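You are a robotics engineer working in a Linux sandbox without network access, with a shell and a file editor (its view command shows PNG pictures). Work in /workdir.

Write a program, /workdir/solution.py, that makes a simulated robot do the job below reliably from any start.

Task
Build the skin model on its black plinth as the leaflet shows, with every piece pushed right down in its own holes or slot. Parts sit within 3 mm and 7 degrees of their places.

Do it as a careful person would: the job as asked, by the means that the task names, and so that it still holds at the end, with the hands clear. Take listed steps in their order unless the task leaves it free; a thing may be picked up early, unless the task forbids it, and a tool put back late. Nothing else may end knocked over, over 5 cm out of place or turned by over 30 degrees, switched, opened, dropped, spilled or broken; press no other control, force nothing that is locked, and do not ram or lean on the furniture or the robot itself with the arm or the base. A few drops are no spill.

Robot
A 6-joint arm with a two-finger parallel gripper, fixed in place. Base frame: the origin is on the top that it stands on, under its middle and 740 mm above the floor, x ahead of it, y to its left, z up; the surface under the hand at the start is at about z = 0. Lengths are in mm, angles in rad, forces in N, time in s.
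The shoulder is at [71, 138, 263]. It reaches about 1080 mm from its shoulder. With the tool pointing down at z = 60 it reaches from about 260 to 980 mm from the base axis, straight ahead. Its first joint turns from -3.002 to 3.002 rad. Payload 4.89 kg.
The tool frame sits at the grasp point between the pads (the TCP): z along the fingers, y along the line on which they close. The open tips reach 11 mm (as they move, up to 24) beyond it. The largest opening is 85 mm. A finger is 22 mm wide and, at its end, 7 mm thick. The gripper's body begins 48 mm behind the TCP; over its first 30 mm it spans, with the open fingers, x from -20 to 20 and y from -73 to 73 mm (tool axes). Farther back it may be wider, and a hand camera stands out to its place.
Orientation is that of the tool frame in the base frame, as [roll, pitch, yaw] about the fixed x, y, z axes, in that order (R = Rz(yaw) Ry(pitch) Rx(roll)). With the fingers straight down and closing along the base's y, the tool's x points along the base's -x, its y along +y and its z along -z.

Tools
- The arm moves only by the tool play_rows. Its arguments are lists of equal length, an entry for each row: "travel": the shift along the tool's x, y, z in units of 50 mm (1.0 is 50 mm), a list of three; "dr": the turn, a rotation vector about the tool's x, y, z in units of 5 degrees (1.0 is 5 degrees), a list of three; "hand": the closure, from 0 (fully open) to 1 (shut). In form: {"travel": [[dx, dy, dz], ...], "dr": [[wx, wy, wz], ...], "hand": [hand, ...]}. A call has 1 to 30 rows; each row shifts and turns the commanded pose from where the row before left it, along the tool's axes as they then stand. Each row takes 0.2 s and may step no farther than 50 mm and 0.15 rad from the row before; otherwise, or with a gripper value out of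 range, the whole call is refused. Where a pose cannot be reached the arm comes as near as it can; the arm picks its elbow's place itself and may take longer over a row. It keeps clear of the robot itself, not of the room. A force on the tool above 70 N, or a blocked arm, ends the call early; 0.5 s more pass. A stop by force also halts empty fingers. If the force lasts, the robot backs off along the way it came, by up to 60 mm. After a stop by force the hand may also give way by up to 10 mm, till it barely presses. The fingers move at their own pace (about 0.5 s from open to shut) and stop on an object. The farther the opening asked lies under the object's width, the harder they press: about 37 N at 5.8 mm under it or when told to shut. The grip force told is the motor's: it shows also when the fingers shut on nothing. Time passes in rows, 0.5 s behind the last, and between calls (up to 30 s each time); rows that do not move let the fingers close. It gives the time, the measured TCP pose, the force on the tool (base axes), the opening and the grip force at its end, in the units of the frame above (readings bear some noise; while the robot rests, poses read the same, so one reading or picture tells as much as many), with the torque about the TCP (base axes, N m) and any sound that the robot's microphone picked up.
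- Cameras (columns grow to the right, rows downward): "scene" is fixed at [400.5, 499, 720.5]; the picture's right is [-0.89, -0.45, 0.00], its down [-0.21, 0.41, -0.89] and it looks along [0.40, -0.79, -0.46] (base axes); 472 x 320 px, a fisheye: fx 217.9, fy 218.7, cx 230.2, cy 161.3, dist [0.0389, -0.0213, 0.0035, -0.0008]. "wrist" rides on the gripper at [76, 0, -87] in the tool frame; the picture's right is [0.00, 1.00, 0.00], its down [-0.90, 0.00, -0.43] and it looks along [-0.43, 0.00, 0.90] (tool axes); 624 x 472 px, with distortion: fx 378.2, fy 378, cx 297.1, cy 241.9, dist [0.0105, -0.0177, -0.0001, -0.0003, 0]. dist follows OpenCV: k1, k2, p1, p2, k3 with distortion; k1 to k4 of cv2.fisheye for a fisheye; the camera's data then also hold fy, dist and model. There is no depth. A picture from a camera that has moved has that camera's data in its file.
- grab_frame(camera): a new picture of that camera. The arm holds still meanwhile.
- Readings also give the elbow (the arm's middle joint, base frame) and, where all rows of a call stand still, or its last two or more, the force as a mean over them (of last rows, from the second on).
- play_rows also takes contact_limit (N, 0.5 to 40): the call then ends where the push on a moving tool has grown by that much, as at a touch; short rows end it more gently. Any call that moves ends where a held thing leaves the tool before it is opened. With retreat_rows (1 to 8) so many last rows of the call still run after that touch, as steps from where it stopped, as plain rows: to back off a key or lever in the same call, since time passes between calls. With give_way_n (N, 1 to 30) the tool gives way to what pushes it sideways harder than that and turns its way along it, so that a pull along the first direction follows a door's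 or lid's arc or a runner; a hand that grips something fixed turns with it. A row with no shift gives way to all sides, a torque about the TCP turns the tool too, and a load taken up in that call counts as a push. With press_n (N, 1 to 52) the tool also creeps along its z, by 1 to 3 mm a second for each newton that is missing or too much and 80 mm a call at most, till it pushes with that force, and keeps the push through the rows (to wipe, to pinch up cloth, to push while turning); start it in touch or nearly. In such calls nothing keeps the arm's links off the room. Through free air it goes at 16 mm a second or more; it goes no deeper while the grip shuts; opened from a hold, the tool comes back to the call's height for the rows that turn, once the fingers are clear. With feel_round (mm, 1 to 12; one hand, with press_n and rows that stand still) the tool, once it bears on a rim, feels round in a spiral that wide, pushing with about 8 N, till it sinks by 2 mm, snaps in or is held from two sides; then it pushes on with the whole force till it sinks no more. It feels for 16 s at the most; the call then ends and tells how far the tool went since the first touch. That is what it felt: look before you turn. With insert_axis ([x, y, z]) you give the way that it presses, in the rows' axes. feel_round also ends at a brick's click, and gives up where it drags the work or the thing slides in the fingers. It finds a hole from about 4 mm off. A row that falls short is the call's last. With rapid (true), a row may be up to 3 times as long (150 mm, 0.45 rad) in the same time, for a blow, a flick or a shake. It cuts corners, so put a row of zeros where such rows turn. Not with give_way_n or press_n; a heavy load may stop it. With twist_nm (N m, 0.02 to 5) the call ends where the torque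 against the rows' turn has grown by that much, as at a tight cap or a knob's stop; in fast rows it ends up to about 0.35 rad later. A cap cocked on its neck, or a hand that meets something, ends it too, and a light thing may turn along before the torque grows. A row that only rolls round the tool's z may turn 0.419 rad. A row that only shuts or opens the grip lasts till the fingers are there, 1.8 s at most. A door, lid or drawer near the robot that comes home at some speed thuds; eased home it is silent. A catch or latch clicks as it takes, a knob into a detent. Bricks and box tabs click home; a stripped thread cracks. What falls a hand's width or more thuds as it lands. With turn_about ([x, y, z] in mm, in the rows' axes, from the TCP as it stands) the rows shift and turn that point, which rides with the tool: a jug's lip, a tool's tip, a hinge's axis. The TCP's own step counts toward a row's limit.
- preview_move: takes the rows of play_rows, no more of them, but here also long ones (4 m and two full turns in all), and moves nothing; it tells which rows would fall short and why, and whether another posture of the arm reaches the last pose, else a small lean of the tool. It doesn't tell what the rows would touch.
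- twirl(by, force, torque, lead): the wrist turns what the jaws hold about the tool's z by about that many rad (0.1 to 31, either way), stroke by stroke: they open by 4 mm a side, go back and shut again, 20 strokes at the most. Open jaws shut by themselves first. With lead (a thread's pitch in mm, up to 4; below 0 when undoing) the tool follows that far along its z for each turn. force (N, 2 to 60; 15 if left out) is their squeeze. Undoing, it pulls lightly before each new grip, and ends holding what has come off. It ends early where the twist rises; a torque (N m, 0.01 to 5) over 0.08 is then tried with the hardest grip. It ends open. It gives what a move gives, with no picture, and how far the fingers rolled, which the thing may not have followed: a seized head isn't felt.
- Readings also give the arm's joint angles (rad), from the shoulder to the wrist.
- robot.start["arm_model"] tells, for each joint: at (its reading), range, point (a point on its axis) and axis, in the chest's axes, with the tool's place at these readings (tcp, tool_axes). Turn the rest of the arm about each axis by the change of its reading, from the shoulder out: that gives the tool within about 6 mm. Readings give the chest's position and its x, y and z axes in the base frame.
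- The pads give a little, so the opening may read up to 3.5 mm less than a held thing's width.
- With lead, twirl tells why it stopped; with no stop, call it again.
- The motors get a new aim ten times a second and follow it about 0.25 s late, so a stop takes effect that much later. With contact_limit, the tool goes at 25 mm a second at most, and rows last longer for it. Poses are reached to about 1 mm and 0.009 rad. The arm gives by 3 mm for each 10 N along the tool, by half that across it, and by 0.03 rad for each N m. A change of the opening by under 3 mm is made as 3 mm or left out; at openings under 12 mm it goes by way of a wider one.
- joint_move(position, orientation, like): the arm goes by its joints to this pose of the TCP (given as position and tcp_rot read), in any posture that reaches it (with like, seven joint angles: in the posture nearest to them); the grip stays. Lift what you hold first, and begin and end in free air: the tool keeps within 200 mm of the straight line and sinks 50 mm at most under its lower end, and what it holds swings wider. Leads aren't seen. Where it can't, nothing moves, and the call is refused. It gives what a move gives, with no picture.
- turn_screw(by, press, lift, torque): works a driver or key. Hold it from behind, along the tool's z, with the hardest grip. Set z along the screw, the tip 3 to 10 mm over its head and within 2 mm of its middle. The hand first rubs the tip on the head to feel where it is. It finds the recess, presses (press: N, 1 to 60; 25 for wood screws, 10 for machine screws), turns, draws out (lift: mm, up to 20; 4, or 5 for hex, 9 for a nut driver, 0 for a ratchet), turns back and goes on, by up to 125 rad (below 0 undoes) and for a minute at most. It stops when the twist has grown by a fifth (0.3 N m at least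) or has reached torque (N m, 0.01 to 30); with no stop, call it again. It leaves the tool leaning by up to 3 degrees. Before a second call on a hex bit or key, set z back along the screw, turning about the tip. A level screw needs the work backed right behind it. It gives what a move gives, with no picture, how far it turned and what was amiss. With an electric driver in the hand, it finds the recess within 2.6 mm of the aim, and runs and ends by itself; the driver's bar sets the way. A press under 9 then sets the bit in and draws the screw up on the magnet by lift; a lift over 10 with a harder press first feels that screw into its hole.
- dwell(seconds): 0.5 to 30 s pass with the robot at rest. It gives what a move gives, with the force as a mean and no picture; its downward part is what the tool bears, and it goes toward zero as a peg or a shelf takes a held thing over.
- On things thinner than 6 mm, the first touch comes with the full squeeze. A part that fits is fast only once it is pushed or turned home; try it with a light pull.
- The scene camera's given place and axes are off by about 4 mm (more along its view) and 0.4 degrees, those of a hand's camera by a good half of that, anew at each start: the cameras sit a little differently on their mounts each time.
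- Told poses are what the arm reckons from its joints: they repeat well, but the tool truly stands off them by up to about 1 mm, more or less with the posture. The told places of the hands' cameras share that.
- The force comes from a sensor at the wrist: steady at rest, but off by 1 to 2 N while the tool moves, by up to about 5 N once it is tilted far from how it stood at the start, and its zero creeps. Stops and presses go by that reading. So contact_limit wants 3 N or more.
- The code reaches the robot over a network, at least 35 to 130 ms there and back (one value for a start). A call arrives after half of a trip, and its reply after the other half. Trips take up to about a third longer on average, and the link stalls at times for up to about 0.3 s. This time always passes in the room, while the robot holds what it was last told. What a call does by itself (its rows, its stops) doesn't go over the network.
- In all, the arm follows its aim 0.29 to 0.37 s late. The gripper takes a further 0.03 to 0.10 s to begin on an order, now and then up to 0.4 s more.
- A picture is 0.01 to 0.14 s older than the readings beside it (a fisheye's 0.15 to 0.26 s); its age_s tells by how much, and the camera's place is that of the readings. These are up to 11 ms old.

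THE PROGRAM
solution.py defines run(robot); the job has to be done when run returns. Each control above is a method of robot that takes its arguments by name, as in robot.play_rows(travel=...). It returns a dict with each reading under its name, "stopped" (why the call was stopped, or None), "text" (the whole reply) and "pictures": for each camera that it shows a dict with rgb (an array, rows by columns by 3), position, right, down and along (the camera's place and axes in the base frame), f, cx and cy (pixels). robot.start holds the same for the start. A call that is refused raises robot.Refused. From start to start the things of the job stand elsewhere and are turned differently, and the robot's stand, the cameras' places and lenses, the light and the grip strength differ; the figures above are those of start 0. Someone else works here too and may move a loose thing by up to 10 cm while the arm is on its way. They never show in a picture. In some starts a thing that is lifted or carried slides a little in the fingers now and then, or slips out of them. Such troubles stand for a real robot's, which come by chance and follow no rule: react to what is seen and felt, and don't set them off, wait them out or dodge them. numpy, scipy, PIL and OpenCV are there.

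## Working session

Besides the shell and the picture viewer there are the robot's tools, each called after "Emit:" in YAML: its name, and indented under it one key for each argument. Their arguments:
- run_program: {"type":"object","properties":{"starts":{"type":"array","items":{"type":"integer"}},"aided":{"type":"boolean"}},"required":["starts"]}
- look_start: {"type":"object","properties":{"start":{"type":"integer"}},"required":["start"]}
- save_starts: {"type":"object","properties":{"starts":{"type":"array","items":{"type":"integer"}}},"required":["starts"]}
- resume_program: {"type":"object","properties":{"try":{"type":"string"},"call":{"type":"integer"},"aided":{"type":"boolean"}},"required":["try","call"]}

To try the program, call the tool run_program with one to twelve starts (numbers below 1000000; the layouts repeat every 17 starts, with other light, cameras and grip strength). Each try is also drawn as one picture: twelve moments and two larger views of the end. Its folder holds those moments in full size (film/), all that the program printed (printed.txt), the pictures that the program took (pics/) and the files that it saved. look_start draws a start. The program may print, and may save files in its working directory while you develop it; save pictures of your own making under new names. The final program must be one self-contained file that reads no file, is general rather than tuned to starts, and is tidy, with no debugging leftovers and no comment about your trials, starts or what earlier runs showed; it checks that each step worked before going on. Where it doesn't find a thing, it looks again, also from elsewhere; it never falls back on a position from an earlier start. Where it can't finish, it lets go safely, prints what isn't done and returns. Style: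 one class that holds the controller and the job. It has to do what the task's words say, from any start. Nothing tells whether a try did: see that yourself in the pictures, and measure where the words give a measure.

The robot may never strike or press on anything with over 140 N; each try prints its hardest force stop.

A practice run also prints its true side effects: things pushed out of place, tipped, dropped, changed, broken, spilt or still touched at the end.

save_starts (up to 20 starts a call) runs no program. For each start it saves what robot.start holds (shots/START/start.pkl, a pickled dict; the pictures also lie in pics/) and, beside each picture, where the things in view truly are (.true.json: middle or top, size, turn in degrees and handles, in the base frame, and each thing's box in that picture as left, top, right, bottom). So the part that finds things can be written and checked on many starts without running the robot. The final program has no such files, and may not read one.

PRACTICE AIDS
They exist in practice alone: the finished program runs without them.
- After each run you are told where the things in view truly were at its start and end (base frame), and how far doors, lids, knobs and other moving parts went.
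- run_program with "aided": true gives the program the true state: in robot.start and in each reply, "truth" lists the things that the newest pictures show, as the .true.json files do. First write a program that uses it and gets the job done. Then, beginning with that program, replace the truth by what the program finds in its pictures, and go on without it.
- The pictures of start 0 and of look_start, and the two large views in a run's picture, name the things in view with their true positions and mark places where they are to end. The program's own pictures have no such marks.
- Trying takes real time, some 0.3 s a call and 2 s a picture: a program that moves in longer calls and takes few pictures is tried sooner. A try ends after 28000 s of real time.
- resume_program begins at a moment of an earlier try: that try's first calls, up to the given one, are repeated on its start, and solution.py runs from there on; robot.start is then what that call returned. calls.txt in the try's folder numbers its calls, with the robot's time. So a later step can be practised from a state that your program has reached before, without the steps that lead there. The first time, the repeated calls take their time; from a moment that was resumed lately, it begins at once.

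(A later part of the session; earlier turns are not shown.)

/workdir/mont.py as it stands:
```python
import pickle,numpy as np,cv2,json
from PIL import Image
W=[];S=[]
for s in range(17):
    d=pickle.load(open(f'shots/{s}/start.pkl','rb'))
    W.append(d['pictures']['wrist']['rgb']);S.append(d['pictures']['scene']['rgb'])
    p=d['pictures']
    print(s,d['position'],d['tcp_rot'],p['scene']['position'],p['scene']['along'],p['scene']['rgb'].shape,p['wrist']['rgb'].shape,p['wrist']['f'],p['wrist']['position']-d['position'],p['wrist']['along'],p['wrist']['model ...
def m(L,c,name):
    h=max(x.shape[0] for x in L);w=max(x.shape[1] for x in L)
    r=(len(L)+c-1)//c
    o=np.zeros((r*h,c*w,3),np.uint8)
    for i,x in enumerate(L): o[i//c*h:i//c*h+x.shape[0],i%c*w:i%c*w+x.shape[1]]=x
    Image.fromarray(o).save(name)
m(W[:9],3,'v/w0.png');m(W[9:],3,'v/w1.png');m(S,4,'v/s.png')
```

View /workdir/v/w0.png

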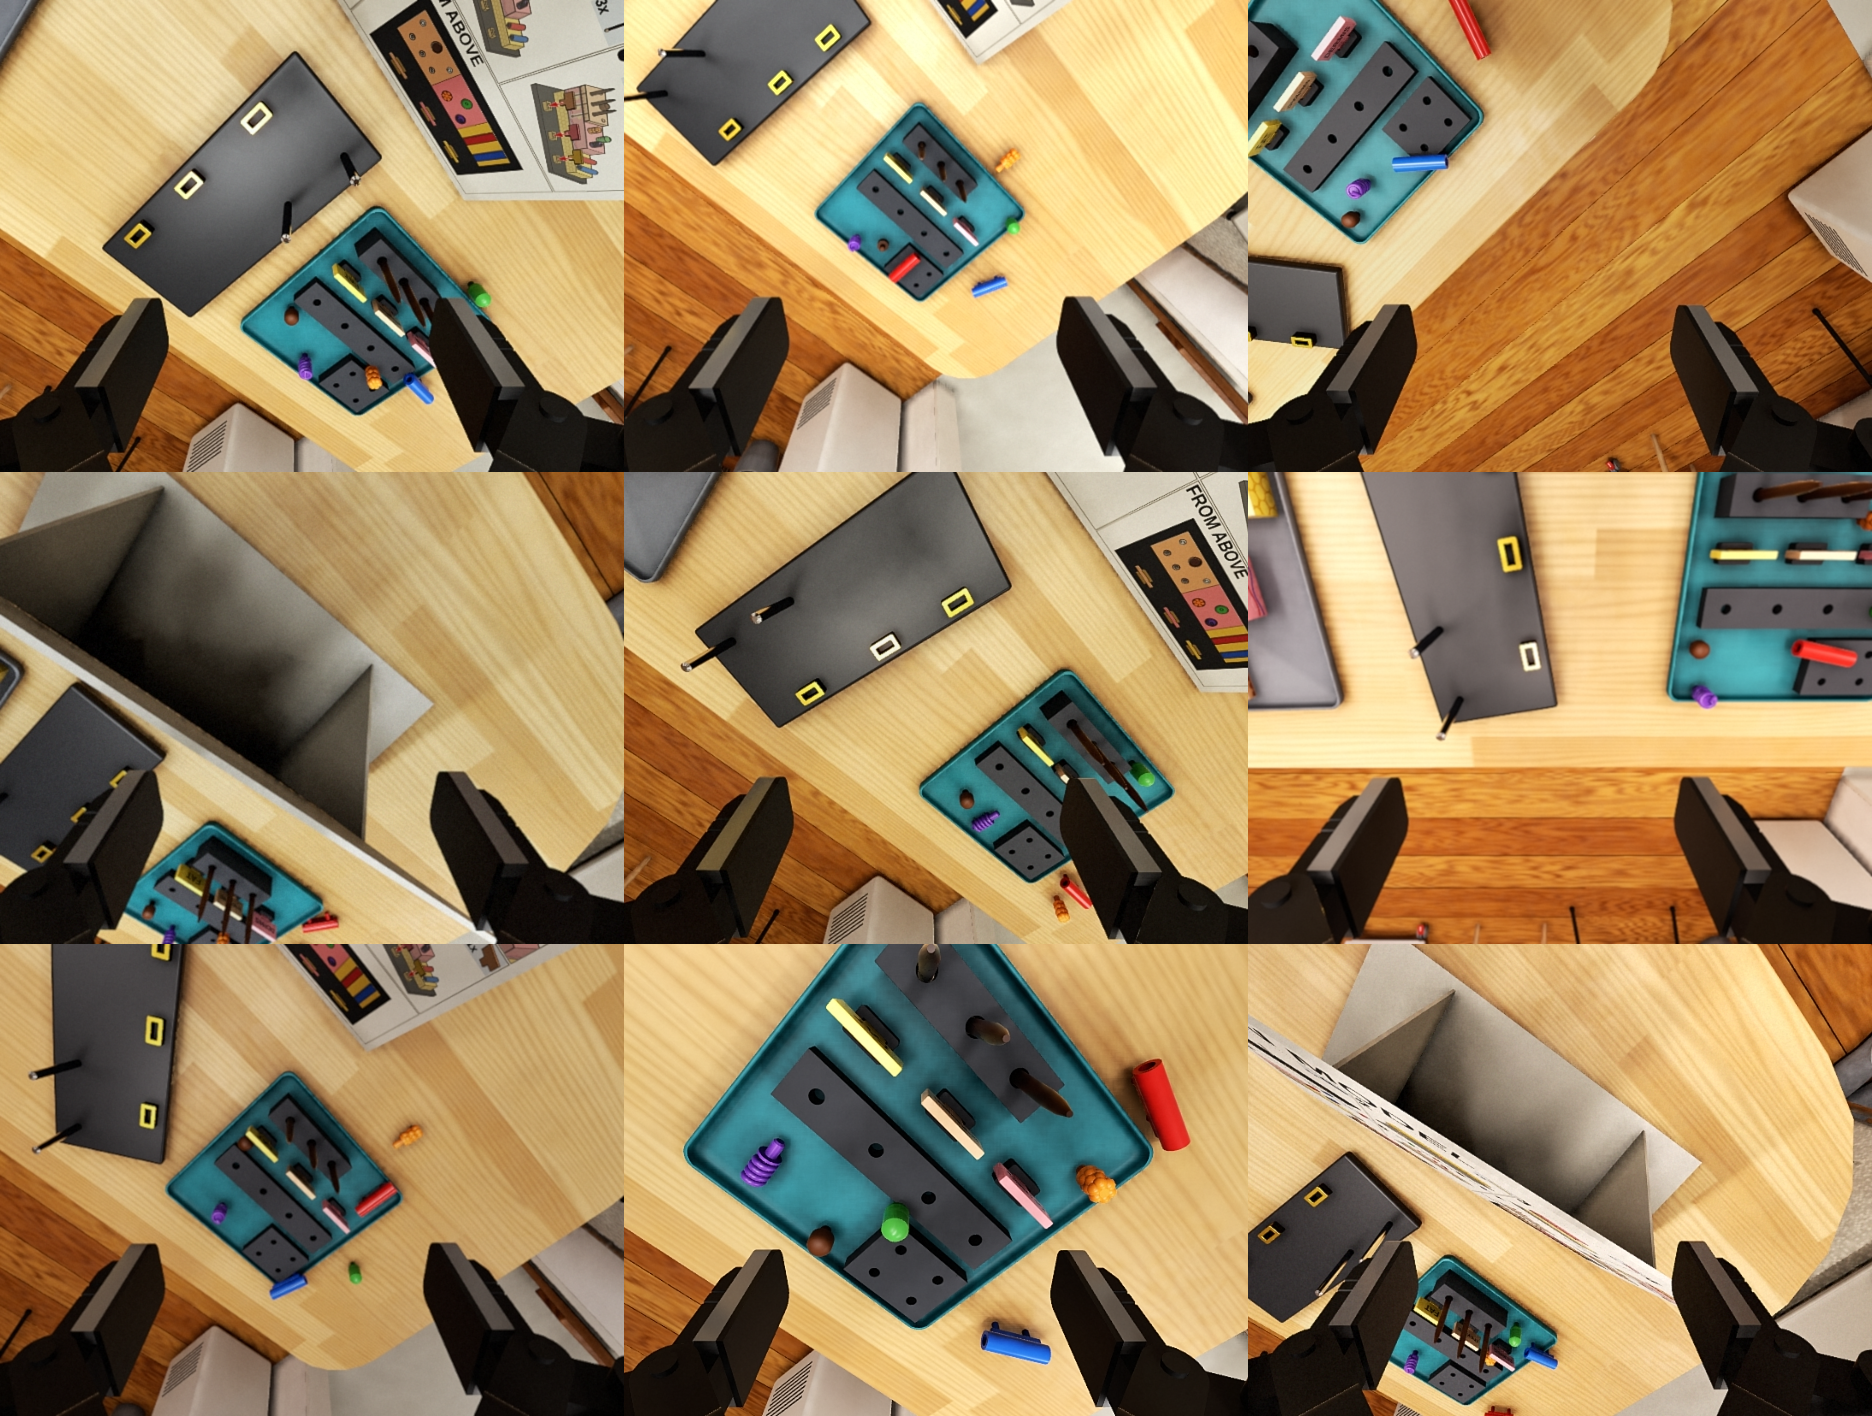

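View /workdir/v/s.png

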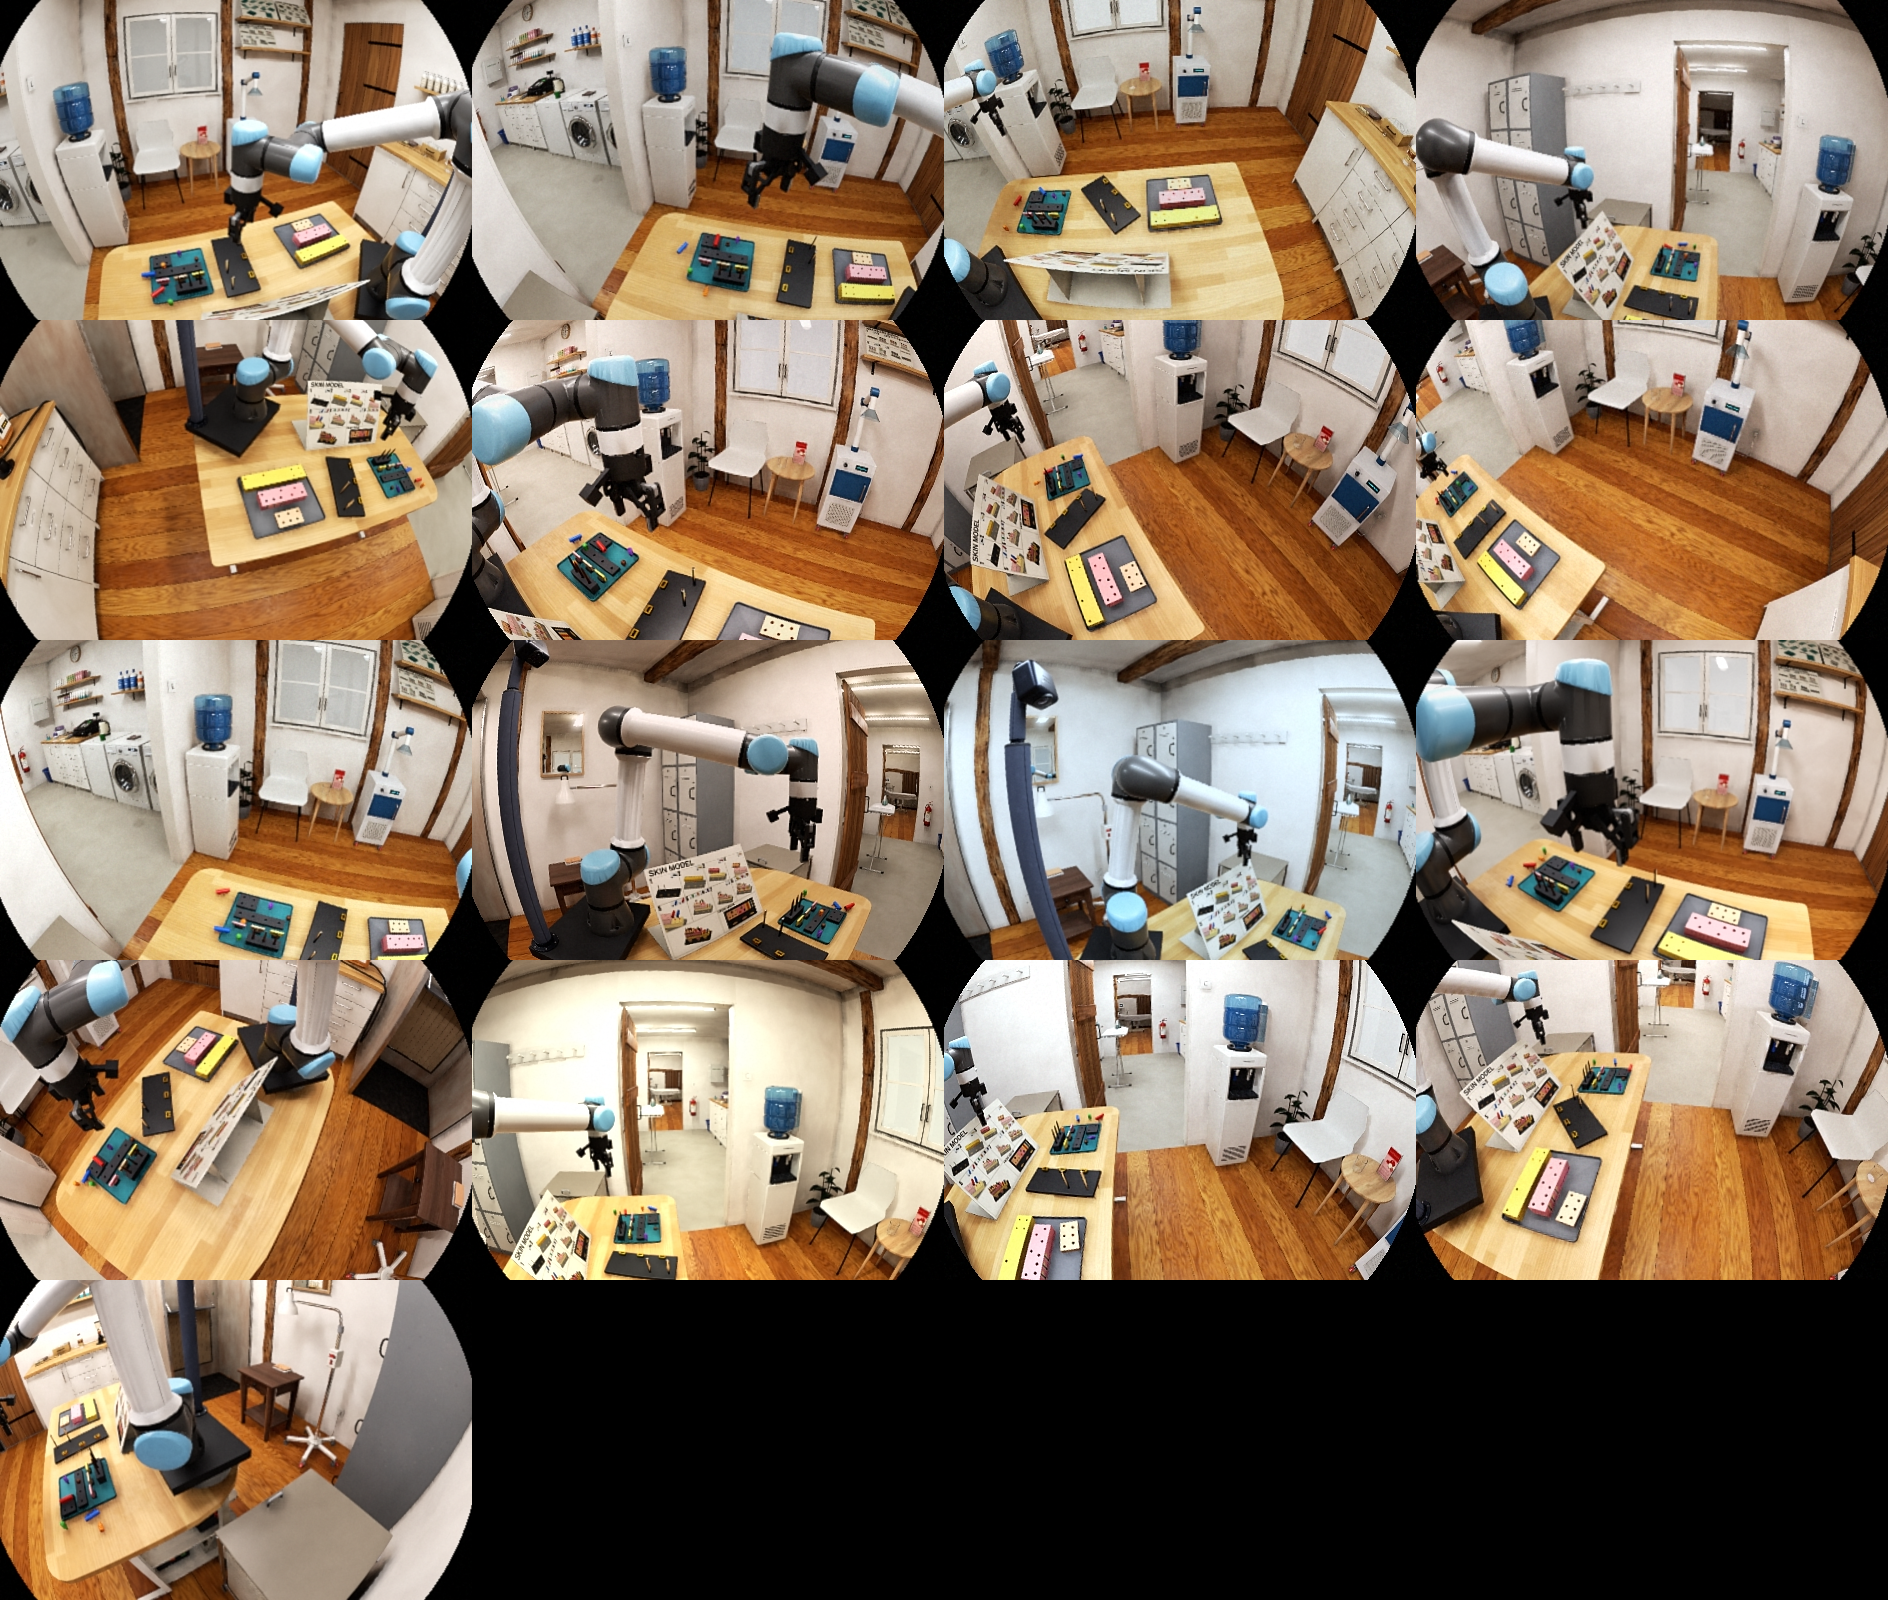

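```bash
cd /workdir; cat > solution.py <<'E'
import numpy as np, os, sys, pickle
from scipy.spatial.transform import Rotation as Rot
def Rz(a): return Rot.from_euler('z',a).as_matrix()
def down(az, tilt=0.0):
    # az: heading of tool -x (camera looks that way); tilt: fingers lean toward az
    return Rz(az) @ Rot.from_euler('y',-tilt).as_matrix() @ np.diag([-1.,1,-1])
class A:
    def __init__(s,robot):
        s.r=robot; s.last=robot.start; s.hand=0.0
    def pose(s):
        return np.array(s.last['position'],float), Rot.from_euler('xyz',s.last['tcp_rot']).as_matrix()
    def goto(s,p,R,**kw):
        p0,R0=s.pose(); p=np.array(p,float)
        rv=Rot.from_matrix(R0.T@R).as_rotvec()
        n=int(max(1,np.ceil(np.linalg.norm(p-p0)/45),np.ceil(np.linalg.norm(rv)/0.14)))
        tr=[];dr=[]
        for i in range(n):
            Ri=R0@Rot.from_rotvec(rv*i/n).as_matrix()
            tr.append((Ri.T@(p-p0)/n/50).tolist()); dr.append((rv/n/np.radians(5)).tolist())
        for i in range(0,n,30):
            s.last=s.r.play_rows(travel=tr[i:i+30],dr=dr[i:i+30],hand=[s.hand]*len(tr[i:i+30]),**kw)
        q,Q=s.pose()
        print('goto',np.round(q-p,2),np.round(Rot.from_matrix(Q.T@R).as_rotvec(),4),s.last['stopped'],list(s.last['pictures']),s.last['time_s'])
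    def shot(s):
        r=s.r.grab_frame(camera='wrist'); print(r['text'])
def run(robot):
    print(os.getcwd(), sys.version, os.path.exists('/workdir/mont.py'), dir(robot))
    for t in robot.start['truth']: print(t)
    a=A(robot)
    p,R=a.pose()
    a.goto([p[0],p[1],400],R); print(a.last['text']); print(a.last.keys())
    y=np.radians(51); c=np.array([390,218,133.]); ex=np.array([np.cos(y),np.sin(y),0]); ey=np.array([-np.sin(y),np.cos(y),0])
    az=y+np.pi/2
    a.goto([600,0,400],down(az))
    def look(t,d,R):
        al=R@np.array([-0.43,0,0.903]); cam=t-al*d
        a.goto(cam-R@np.array([76,0,-87.]),R); a.shot()
    R=down(az,np.radians(35))
    look(c-ey*30+[0,0,30],380,R)
    for u in (-120,0,120):
        for z in (60,-40):
            look(c-ey*(40-0.35*z)+ex*u+[0,0,z+20],215,R)
    look(c-ey*30+[0,0,30],380,R)
E
```

```text
(no output)
```

Emit:
run_program:
  starts: [3]
  aided: true

```text
start 3: the program ran to its end; ended at 18 s after 18 calls; force stops 0; side effects: none; picture: runs/003_start3/film.png
truly, at the start (base frame, mm): skin model plinth middle [561.0, -4.0, 50.0], turned 132.0 degrees; fat layer middle [342.0, -121.0, 19.0], turned 46.0 degrees; dermis layer middle [402.0, -178.0, 24.0], turned 46.0 degrees; epidermis layer middle [502.0, -186.0, 11.0], turned 35.0 degrees; model artery middle [805.0, 325.0, 6.0], turned -166.0 degrees; model vein middle [883.0, 287.0, 15.0], turned -119.0 degrees; model sweat gland middle [820.0, 103.0, 23.0], turned -32.0 degrees; model mole middle [766.0, 81.0, 17.0], turned 119.0 degrees; model oil gland middle [822.0, 183.0, 24.0], turned 147.0 degrees; model hair middle [662.0, 184.0, 57.0], turned 44.0 degrees; model hair middle [687.0, 208.0, 57.0], turned 44.0 degrees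; model hair middle [712.0, 233.0, 57.0], turned 44.0 degrees; epidermis name tab middle [739.0, 198.0, 22.0], turned 44.0 degrees; dermis name tab middle [785.0, 243.0, 22.0], turned 44.0 degrees; fat name tab middle [692.0, 153.0, 22.0], turned 44.0 degrees; skin model leaflet middle [390.0, 218.0, 133.0], turned 51.0 degrees
truly, at the end (base frame, mm): skin model plinth middle [561.0, -4.0, 50.0], turned 132.0 degrees; fat layer middle [342.0, -121.0, 19.0], turned 46.0 degrees; dermis layer middle [402.0, -178.0, 24.0], turned 46.0 degrees; epidermis layer middle [502.0, -186.0, 11.0], turned 35.0 degrees; model hair middle [662.0, 184.0, 57.0], turned 44.0 degrees; skin model leaflet middle [390.0, 218.0, 133.0], turned 51.0 degrees; model parts tray middle [765.0, 179.0, 18.0], turned 44.0 degrees; layer tray middle [402.0, -178.0, 7.0], turned 46.0 degrees
7.0, 25.0], 'yaw': 119.0, 'tilt': 0, 'foot_top_z': [4.0, 29.0]}
{'name': 'model oil gland', 'centre': [822.0, 183.0, 24.0], 'size': [17.0, 17.0, 36.0], 'yaw': 147.0, 'tilt': 0, 'foot_top_z': [6.0, 42.0]}
{'name': 'model hair', 'centre': [662.0, 184.0, 57.0], 'size': [9.0, 9.0, 106.0], 'yaw': 44.0, 'tilt': 0, 'foot_top_z': [4.0, 110.0]}
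{'name': 'model hair', 'centre': [687.0, 208.0, 57.0], 'size': [9.0, 9.0, 106.0], 'yaw': 44.0, 'tilt': 0, 'foot_top_z': [4.0, 110.0]}
{'name': 'model hair', 'centre': [712.0, 233.0, 57.0], 'size': [9.0, 9.0, 106.0], 'yaw': 44.0, 'tilt': 0, 'foot_top_z': [4.0, 110.0]}
{'name': 'epidermis name tab', 'centre': [739.0, 198.0, 22.0], 'size': [46.0, 6.0, 36.0], 'yaw': 44.0, 'tilt': 0, 'foot_top_z': [4.0, 40.0]}
{'name': 'dermis name tab', 'centre': [785.0, 243.0, 22.0], 'size': [46.0, 6.0, 36.0], 'yaw': 44.0, 'tilt': 0, 'foot_top_z': [4.0, 40.0]}
{'name': 'fat name tab', 'centre': [692.0, 153.0, 22.0], 'size': [46.0, 6.0, 36.0], 'yaw': 44.0, 'tilt': 0, 'foot_top_z': [4.0, 40.0]}
{'name': 'skin model leaflet', 'centre': [390.0, 218.0, 133.0], 'size': [420.0, 193.0, 265.0], 'yaw': 51.0, 'tilt': 0, 'foot_top_z': [0.0, 265.0]}
goto [-0.3  0.  -0.2] [0.0022 0.001  0.    ] None [] 1.3
time_s: 1.3
position: [352.8, 291.1, 399.8]
tcp_rot: [3.14, 0.003, 3.14]
contact_force: [-0.1, 0.0, -0.5]
moment: [0.0, -0.01, -0.01]
finger_gap: 85.1
gripper_force: 0.1
joint angles: [0.452, -0.239, 0.0, 1.897, 1.662, 1.571, 0.454]
elbow: [-34.1, -38.3, 676.0]
joints allow a turn about the tool's z of: [2.618, -3.491]
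chest position: [0.0, 0.0, 263.1]
chest axes: [[1.0, 0.0, 0.0], [0.0, 1.0, 0.0], [0.0, 0.0, 1.0]]
dict_keys(['stopped', 'text', 'time_s', 'position', 'tcp_rot', 'contact_force', 'moment', 'finger_gap', 'gripper_force', 'joint angles', 'elbow', "joints allow a turn about the tool's z of", 'chest position', 'chest axes', 'truth', 'pictures'])
goto [ 0.2 -0.1  0.2] [ 0.0006 -0.002   0.0017] None [] 5.6
goto [0.27 0.49 0.01] [ 0.0048  0.0001 -0.0011] None [] 7.3
taken
goto [-0.08  0.97 -0.83] [-0.0085  0.0031 -0.0027] None [] 9.1
taken
goto [ 0.02 -0.7   0.67] [0.0066 0.0021 0.0014] None [] 10.5
taken
goto [-0.3   0.51  0.47] [-0.0023 -0.0049 -0.0011] None [] 12.1
taken
goto [ 0.   -0.06 -0.33] [-0.0018  0.0031 -0.0003] None [] 13.4
taken
goto [-0.22  0.36  0.07] [-0.0007 -0.0019 -0.0019] None [] 15.0
taken
goto [-0.52  0.08 -0.93] [ 0.0008  0.0011 -0.0011] None [] 16.4
taken
goto [ 0.47 -0.61 -0.19] [-0.0035  0.0001  0.003 ] None [] 18.2
taken
```

```bash
cd /workdir; ls -R runs/003_start3; head -3 runs/003_start3/printed.txt; head -5 runs/003_start3/calls.txt | cut -c1-300
```

```text
runs/003_start3:
calls.txt
film
film.png
pics
printed.txt
solution.py

runs/003_start3/film:
00_0s.png
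01_0s.png
02_6s.png
03_6s.png
04_6s.png
05_12s.png
06_12s.png
07_18s.png
08_18s.png
09_18s.png
10_18s.png
11_18s.png

runs/003_start3/pics:
000_scene.json
000_scene.png
000_wrist.json
000_wrist.png
005_wrist.json
005_wrist.png
007_wrist.json
007_wrist.png
009_wrist.json
009_wrist.png
012_wrist.json
012_wrist.png
014_wrist.json
014_wrist.png
016_wrist.json
016_wrist.png
018_wrist.json
018_wrist.png
021_wrist.json
021_wrist.png
/workdir/runs/003_start3 3.13.15 (main, Aug  5 2026, 12:25:43) [GCC 15.3.0] True ['Refused', '__class__', '__copy__', '__deepcopy__', '__delattr__', '__dict__', '__dir__', '__doc__', '__eq__', '__firstlineno__', '__format__', '__ge__', '__getattr__', '__getattribute__', '__getstate__', '__gt__', '__hash__', '__init__', '__init_subclass__', '__le__', '__lt__', '__module__', '__ne__', '__new__', '__reduce__', '__reduce_ex__', '__repr__', '__setattr__', '__sizeof__', '__static_attributes__', '__str__', '__subclasshook__', '__weakref__', '_answer', '_n', 'start']
{'name': 'skin model plinth', 'centre': [561.0, -4.0, 50.0], 'size': [280.0, 125.0, 99.0], 'yaw': 132.0, 'tilt': 0, 'foot_top_z': [0.0, 99.0]}
{'name': 'fat layer', 'centre': [342.0, -121.0, 19.0], 'size': [250.0, 56.0, 30.0], 'yaw': 46.0, 'tilt': 0, 'foot_top_z': [4.0, 34.0]}
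1 1.3 s play_rows
2 5.6 s play_rows
3 7.3 s play_rows
4 7.4 s grab_frame
5 9.1 s play_rows
```

View /workdir/runs/003_start3/film.png

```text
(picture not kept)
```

```bash
cd /workdir; cat > mk.py <<'E'
import sys,numpy as np
from PIL import Image
# mk.py out cols scale rot files...
out,c,sc,rot=sys.argv[1],int(sys.argv[2]),float(sys.argv[3]),int(sys.argv[4])
L=[Image.open(f).convert('RGB').rotate(rot,expand=True) for f in sys.argv[5:]]
L=[x.resize((int(x.width*sc),int(x.height*sc)),Image.LANCZOS) for x in L]
w=max(x.width for x in L);h=max(x.height for x in L);r=(len(L)+c-1)//c
o=Image.new('RGB',(w*c,h*r))
for i,x in enumerate(L): o.paste(x,(i%c*w,i//c*h))
o.save(out)
E
cd runs/003_start3/pics; python /workdir/mk.py /workdir/v/a.png 2 1.5 180 007_wrist.png 012_wrist.png 016_wrist.png 018_wrist.png; python /workdir/mk.py /workdir/v/b.png 2 1.5 180 009_wrist.png 014_wrist.png
```

```text
(no output)
```

View /workdir/v/a.png

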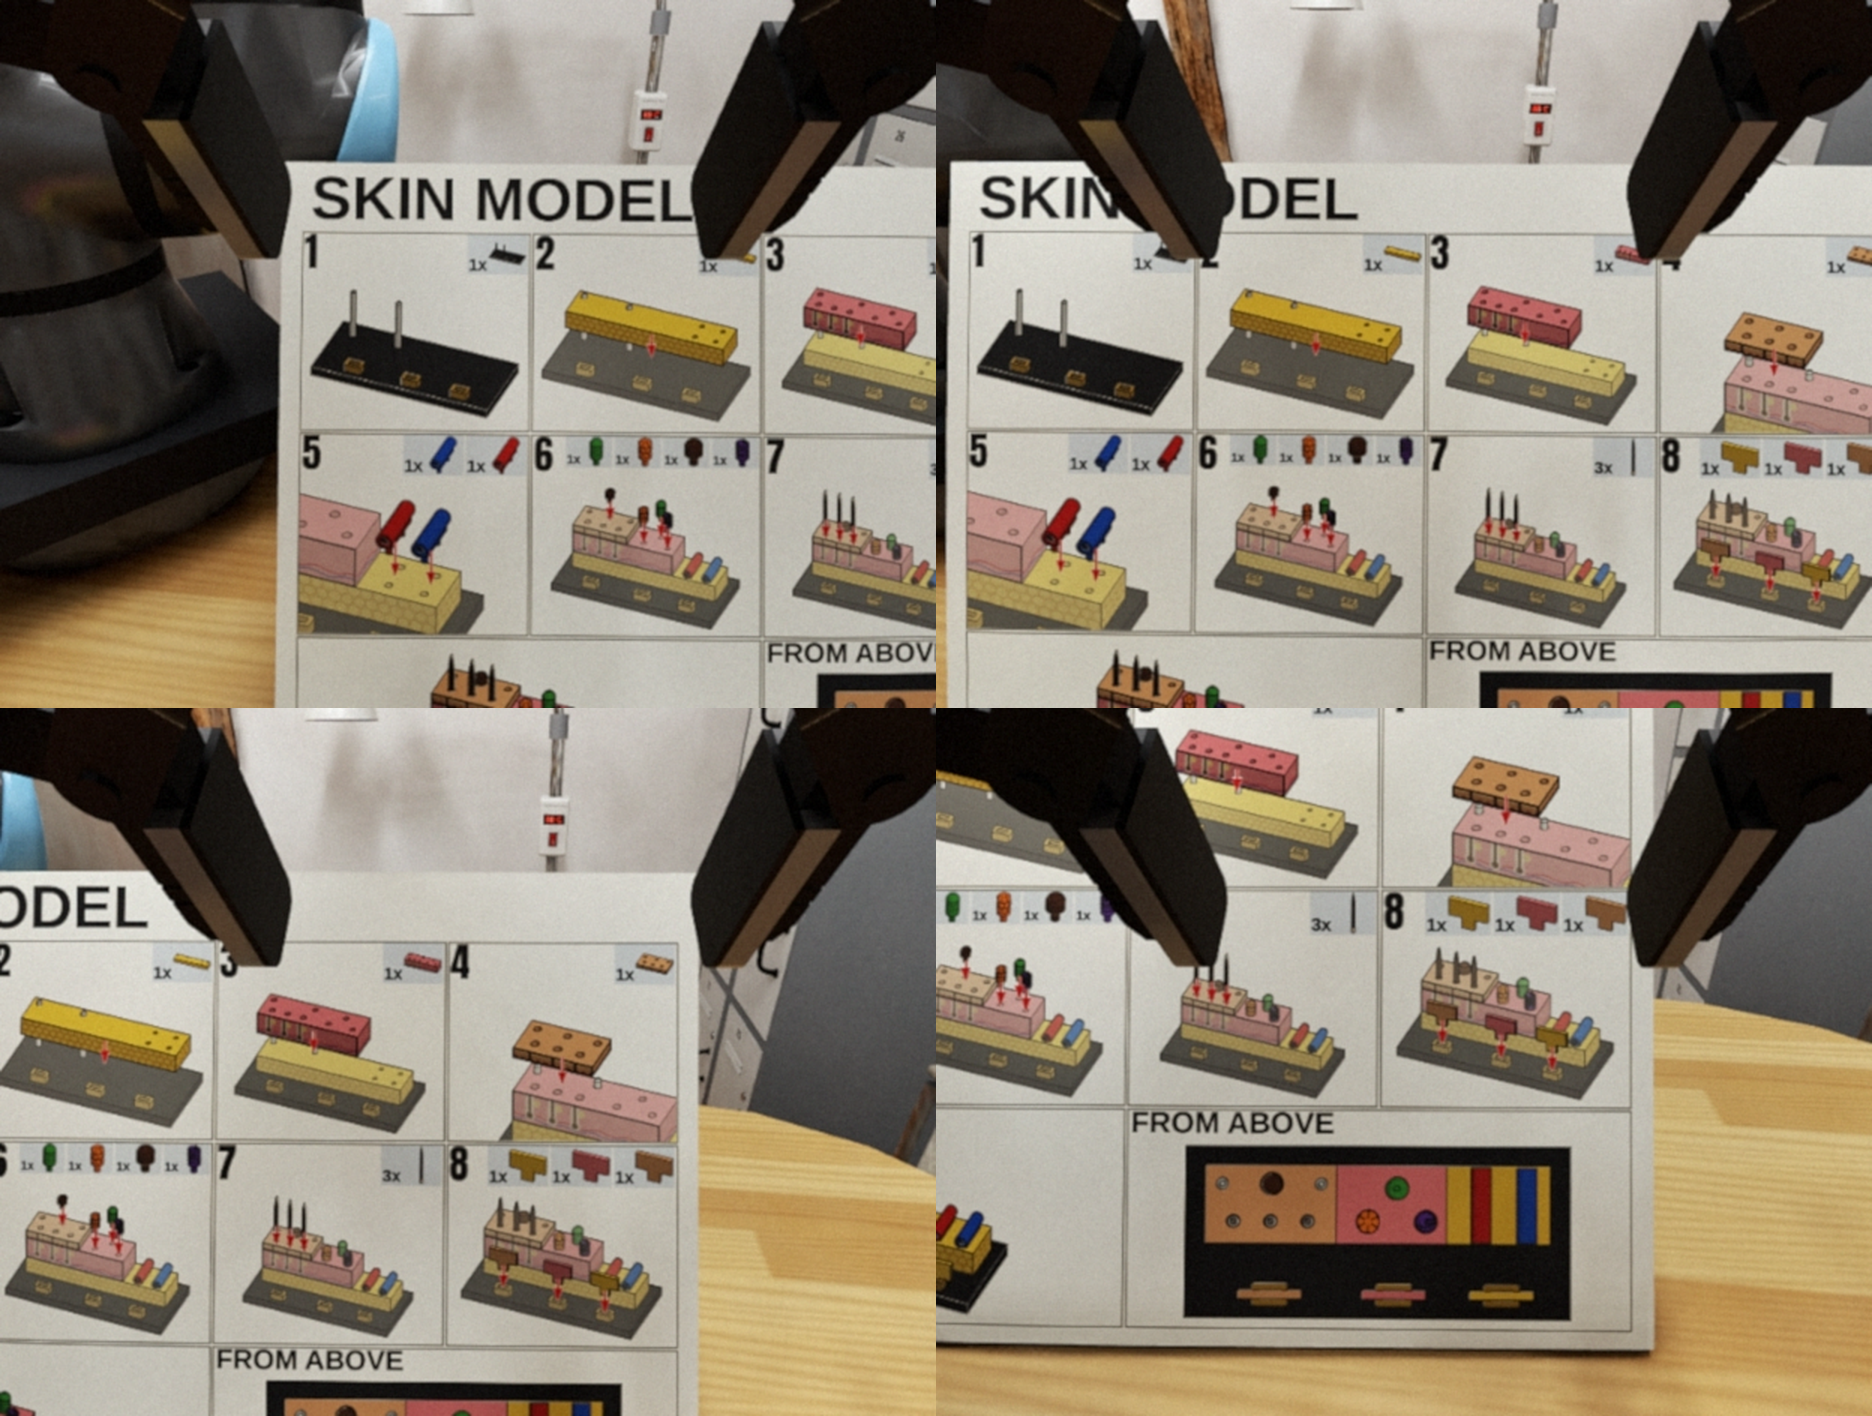

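View /workdir/v/b.png

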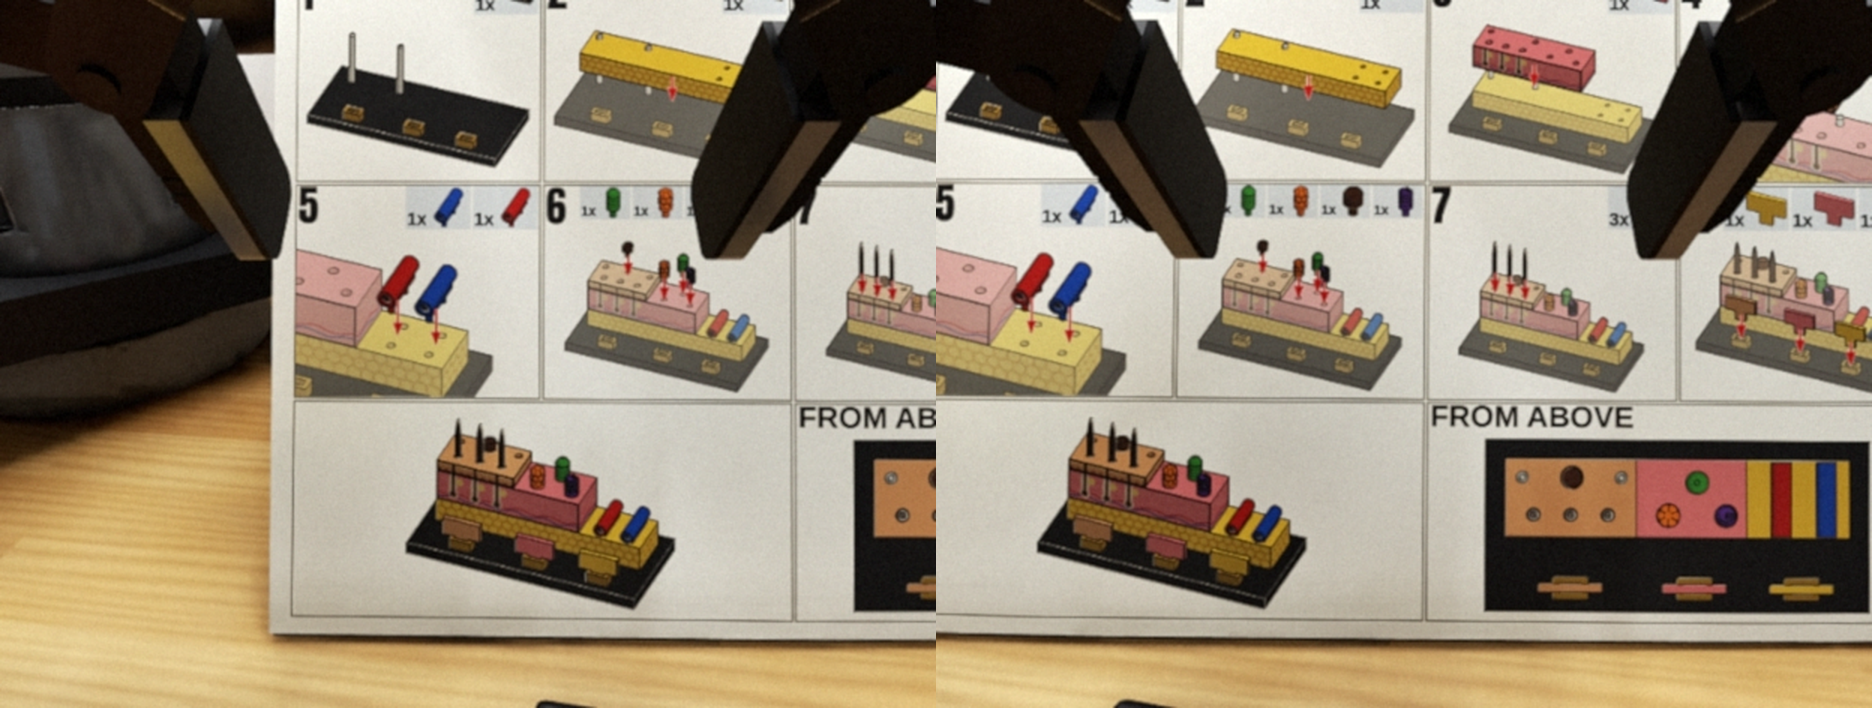

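```bash
cd /workdir; python - <<'E'
import pickle
for s in range(0,17,4):
    p=pickle.load(open(f'shots/{s}/start.pkl','rb'))['pictures']['wrist']
    print(p['f'],p['fy'],p['cx'],p['cy'],p['dist'])
E
cat > explore.py <<'E'
import numpy as np, os, sys, pickle
from scipy.spatial.transform import Rotation as Rot
def Rz(a): return Rot.from_euler('z',a).as_matrix()
def down(az, tilt=0.0):
    return Rz(az) @ Rot.from_euler('y',-tilt).as_matrix() @ np.diag([-1.,1,-1])
class A:
    def __init__(s,robot):
        s.r=robot; s.last=robot.start; s.hand=0.0; s.log=[]
    def pose(s):
        return np.array(s.last['position'],float), Rot.from_euler('xyz',s.last['tcp_rot']).as_matrix()
    def goto(s,p,R,quiet=True,**kw):
        p0,R0=s.pose(); p=np.array(p,float)
        rv=Rot.from_matrix(R0.T@R).as_rotvec()
        n=int(max(1,np.ceil(np.linalg.norm(p-p0)/45),np.ceil(np.linalg.norm(rv)/0.14)))
        tr=[];dr=[]
        for i in range(n):
            Ri=R0@Rot.from_rotvec(rv*i/n).as_matrix()
            tr.append((Ri.T@(p-p0)/n/50).tolist()); dr.append((rv/n/np.radians(5)).tolist())
        tr+= [[0,0,0]]*2; dr+=[[0,0,0]]*2
        for i in range(0,len(tr),30):
            s.last=s.r.play_rows(travel=tr[i:i+30],dr=dr[i:i+30],hand=[s.hand]*len(tr[i:i+30]),**kw)
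        q,Q=s.pose()
        if not quiet or s.last['stopped'] or np.linalg.norm(q-p)>2: print('goto',np.round(q-p,2),np.round(Rot.from_matrix(Q.T@R).as_rotvec(),4),s.last['stopped'],s.last['time_s'])
    def shot(s,tag=''):
        r=s.r.grab_frame(camera='wrist'); s.log.append(dict(tag=tag,last={k:v for k,v in s.last.items() if k!='pictures'},pic=r['pictures']['wrist'],truth=r.get('truth')))
        pickle.dump(s.log,open('log.pkl','wb'))
        return r
    def look(s,t,d,az,tilt,tag='',up=0.15):
        R=down(np.radians(az),np.radians(tilt))
        al=R@(np.array([-0.43,0,0.903])-up*np.array([-0.9,0,-0.43])); cam=np.array(t,float)-al*d
        s.goto(cam-R@np.array([76,0,-87.]),R); s.shot(tag)
E
cat > solution.py <<'E'
import sys; sys.path.insert(0,'/workdir')
from explore import *
def run(robot):
    a=A(robot)
    p,R=a.pose()
    a.goto([p[0],p[1],400],R)
    a.goto([600,-100,400],R)
    L=[402,-178,25]
    for az in (46,-44,-134): a.look(L,300,az,-17,'layers')
    a.look([342,-121,34],190,-44,-17,'fat')
    a.look([402,-178,44],170,-44,-17,'dermis')
    a.look([502,-186,18],150,-44,-17,'epi')
    a.look(L,260,-44,10,'layers')
    a.look(L,260,46,10,'layers')
    a.look(L,260,136,10,'layers')
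    P=[561,-4,30]
    a.look(P,300,42,-17,'pl')
    a.look(P,260,42,15,'pl')
    a.look(P,300,-48,-17,'pl')
    a.look(P,300,132,-10,'pl')
    a.look(P,300,42,-17,'pl')
    T=[765,179,20]
    for az in (44,-46,134):
        a.look(T,280,az,-17,'tray')
        a.look(T,260,az,15,'tray')
E
```

```text
378.2 378.0 297.1 241.9 [ 0.0105 -0.0177 -0.0001 -0.0003  0.    ]
378.2 378.0 297.1 241.9 [ 0.0105 -0.0177 -0.0001 -0.0003  0.    ]
378.2 378.0 297.1 241.9 [ 0.0105 -0.0177 -0.0001 -0.0003  0.    ]
378.2 378.0 297.1 241.9 [ 0.0105 -0.0177 -0.0001 -0.0003  0.    ]
378.2 378.0 297.1 241.9 [ 0.0105 -0.0177 -0.0001 -0.0003  0.    ]
```

Emit:
run_program:
  starts: [3]

```text
start 3: the program ran to its end; ended at 68 s after 42 calls; force stops 0; side effects: none; picture: runs/004_start3/film.png
truly, at the start (base frame, mm): skin model plinth middle [561.0, -4.0, 50.0], turned 132.0 degrees; fat layer middle [342.0, -121.0, 19.0], turned 46.0 degrees; dermis layer middle [402.0, -178.0, 24.0], turned 46.0 degrees; epidermis layer middle [502.0, -186.0, 11.0], turned 35.0 degrees; model artery middle [805.0, 325.0, 6.0], turned -166.0 degrees; model vein middle [883.0, 287.0, 15.0], turned -119.0 degrees; model sweat gland middle [820.0, 103.0, 23.0], turned -32.0 degrees; model mole middle [766.0, 81.0, 17.0], turned 119.0 degrees; model oil gland middle [822.0, 183.0, 24.0], turned 147.0 degrees; model hair middle [662.0, 184.0, 57.0], turned 44.0 degrees; model hair middle [687.0, 208.0, 57.0], turned 44.0 degrees; model hair middle [712.0, 233.0, 57.0], turned 44.0 degrees; epidermis name tab middle [739.0, 198.0, 22.0], turned 44.0 degrees; dermis name tab middle [785.0, 243.0, 22.0], turned 44.0 degrees; fat name tab middle [692.0, 153.0, 22.0], turned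 44.0 degrees; skin model leaflet middle [390.0, 218.0, 133.0], turned 51.0 degrees
truly, at the end (base frame, mm): skin model plinth middle [561.0, -5.0, 50.0], turned 132.0 degrees; fat layer middle [342.0, -121.0, 19.0], turned 46.0 degrees; dermis layer middle [402.0, -178.0, 24.0], turned 46.0 degrees; epidermis layer middle [502.0, -186.0, 11.0], turned 35.0 degrees; model artery middle [805.0, 325.0, 6.0], turned -166.0 degrees; model vein middle [883.0, 287.0, 15.0], turned -119.0 degrees; model sweat gland middle [820.0, 103.0, 23.0], turned -32.0 degrees; model mole middle [766.0, 81.0, 17.0], turned 119.0 degrees; model oil gland middle [822.0, 183.0, 24.0], turned 147.0 degrees; model nerve ending middle [921.0, 229.0, 20.0], turned -170.0 degrees; model hair middle [662.0, 184.0, 57.0], turned 44.0 degrees; model hair middle [687.0, 208.0, 57.0], turned 44.0 degrees; model hair middle [712.0, 233.0, 57.0], turned 44.0 degrees; epidermis name tab middle [739.0, 198.0, 22.0], turned 44.0 degrees; dermis name tab middle [785.0, 243.0, 22.0], turned 44.0 degrees; fat name tab middle [692.0, 153.0, 22.0], turned 44.0 degrees
goto [-2.75  1.73  0.27] [-0.0179 -0.0049 -0.1528] None 30.6
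```

```bash
cd /workdir; cd runs/004_start3/pics; ls | grep wrist.png | tr '\n' ' '; F=($(ls *_wrist.png)); python /workdir/mk.py /workdir/v/a.png 3 1 180 ${F[@]:1:9}; python /workdir/mk.py /workdir/v/b.png 3 1 180 ${F[@]:10:4} ${F[@]:15:5}
```

```text
000_wrist.png 005_wrist.png 008_wrist.png 010_wrist.png 013_wrist.png 015_wrist.png 017_wrist.png 020_wrist.png 022_wrist.png 025_wrist.png 027_wrist.png 030_wrist.png 032_wrist.png 035_wrist.png 037_wrist.png 040_wrist.png 042_wrist.png 045_wrist.png 047_wrist.png 050_wrist.png 052_wrist.png 
```

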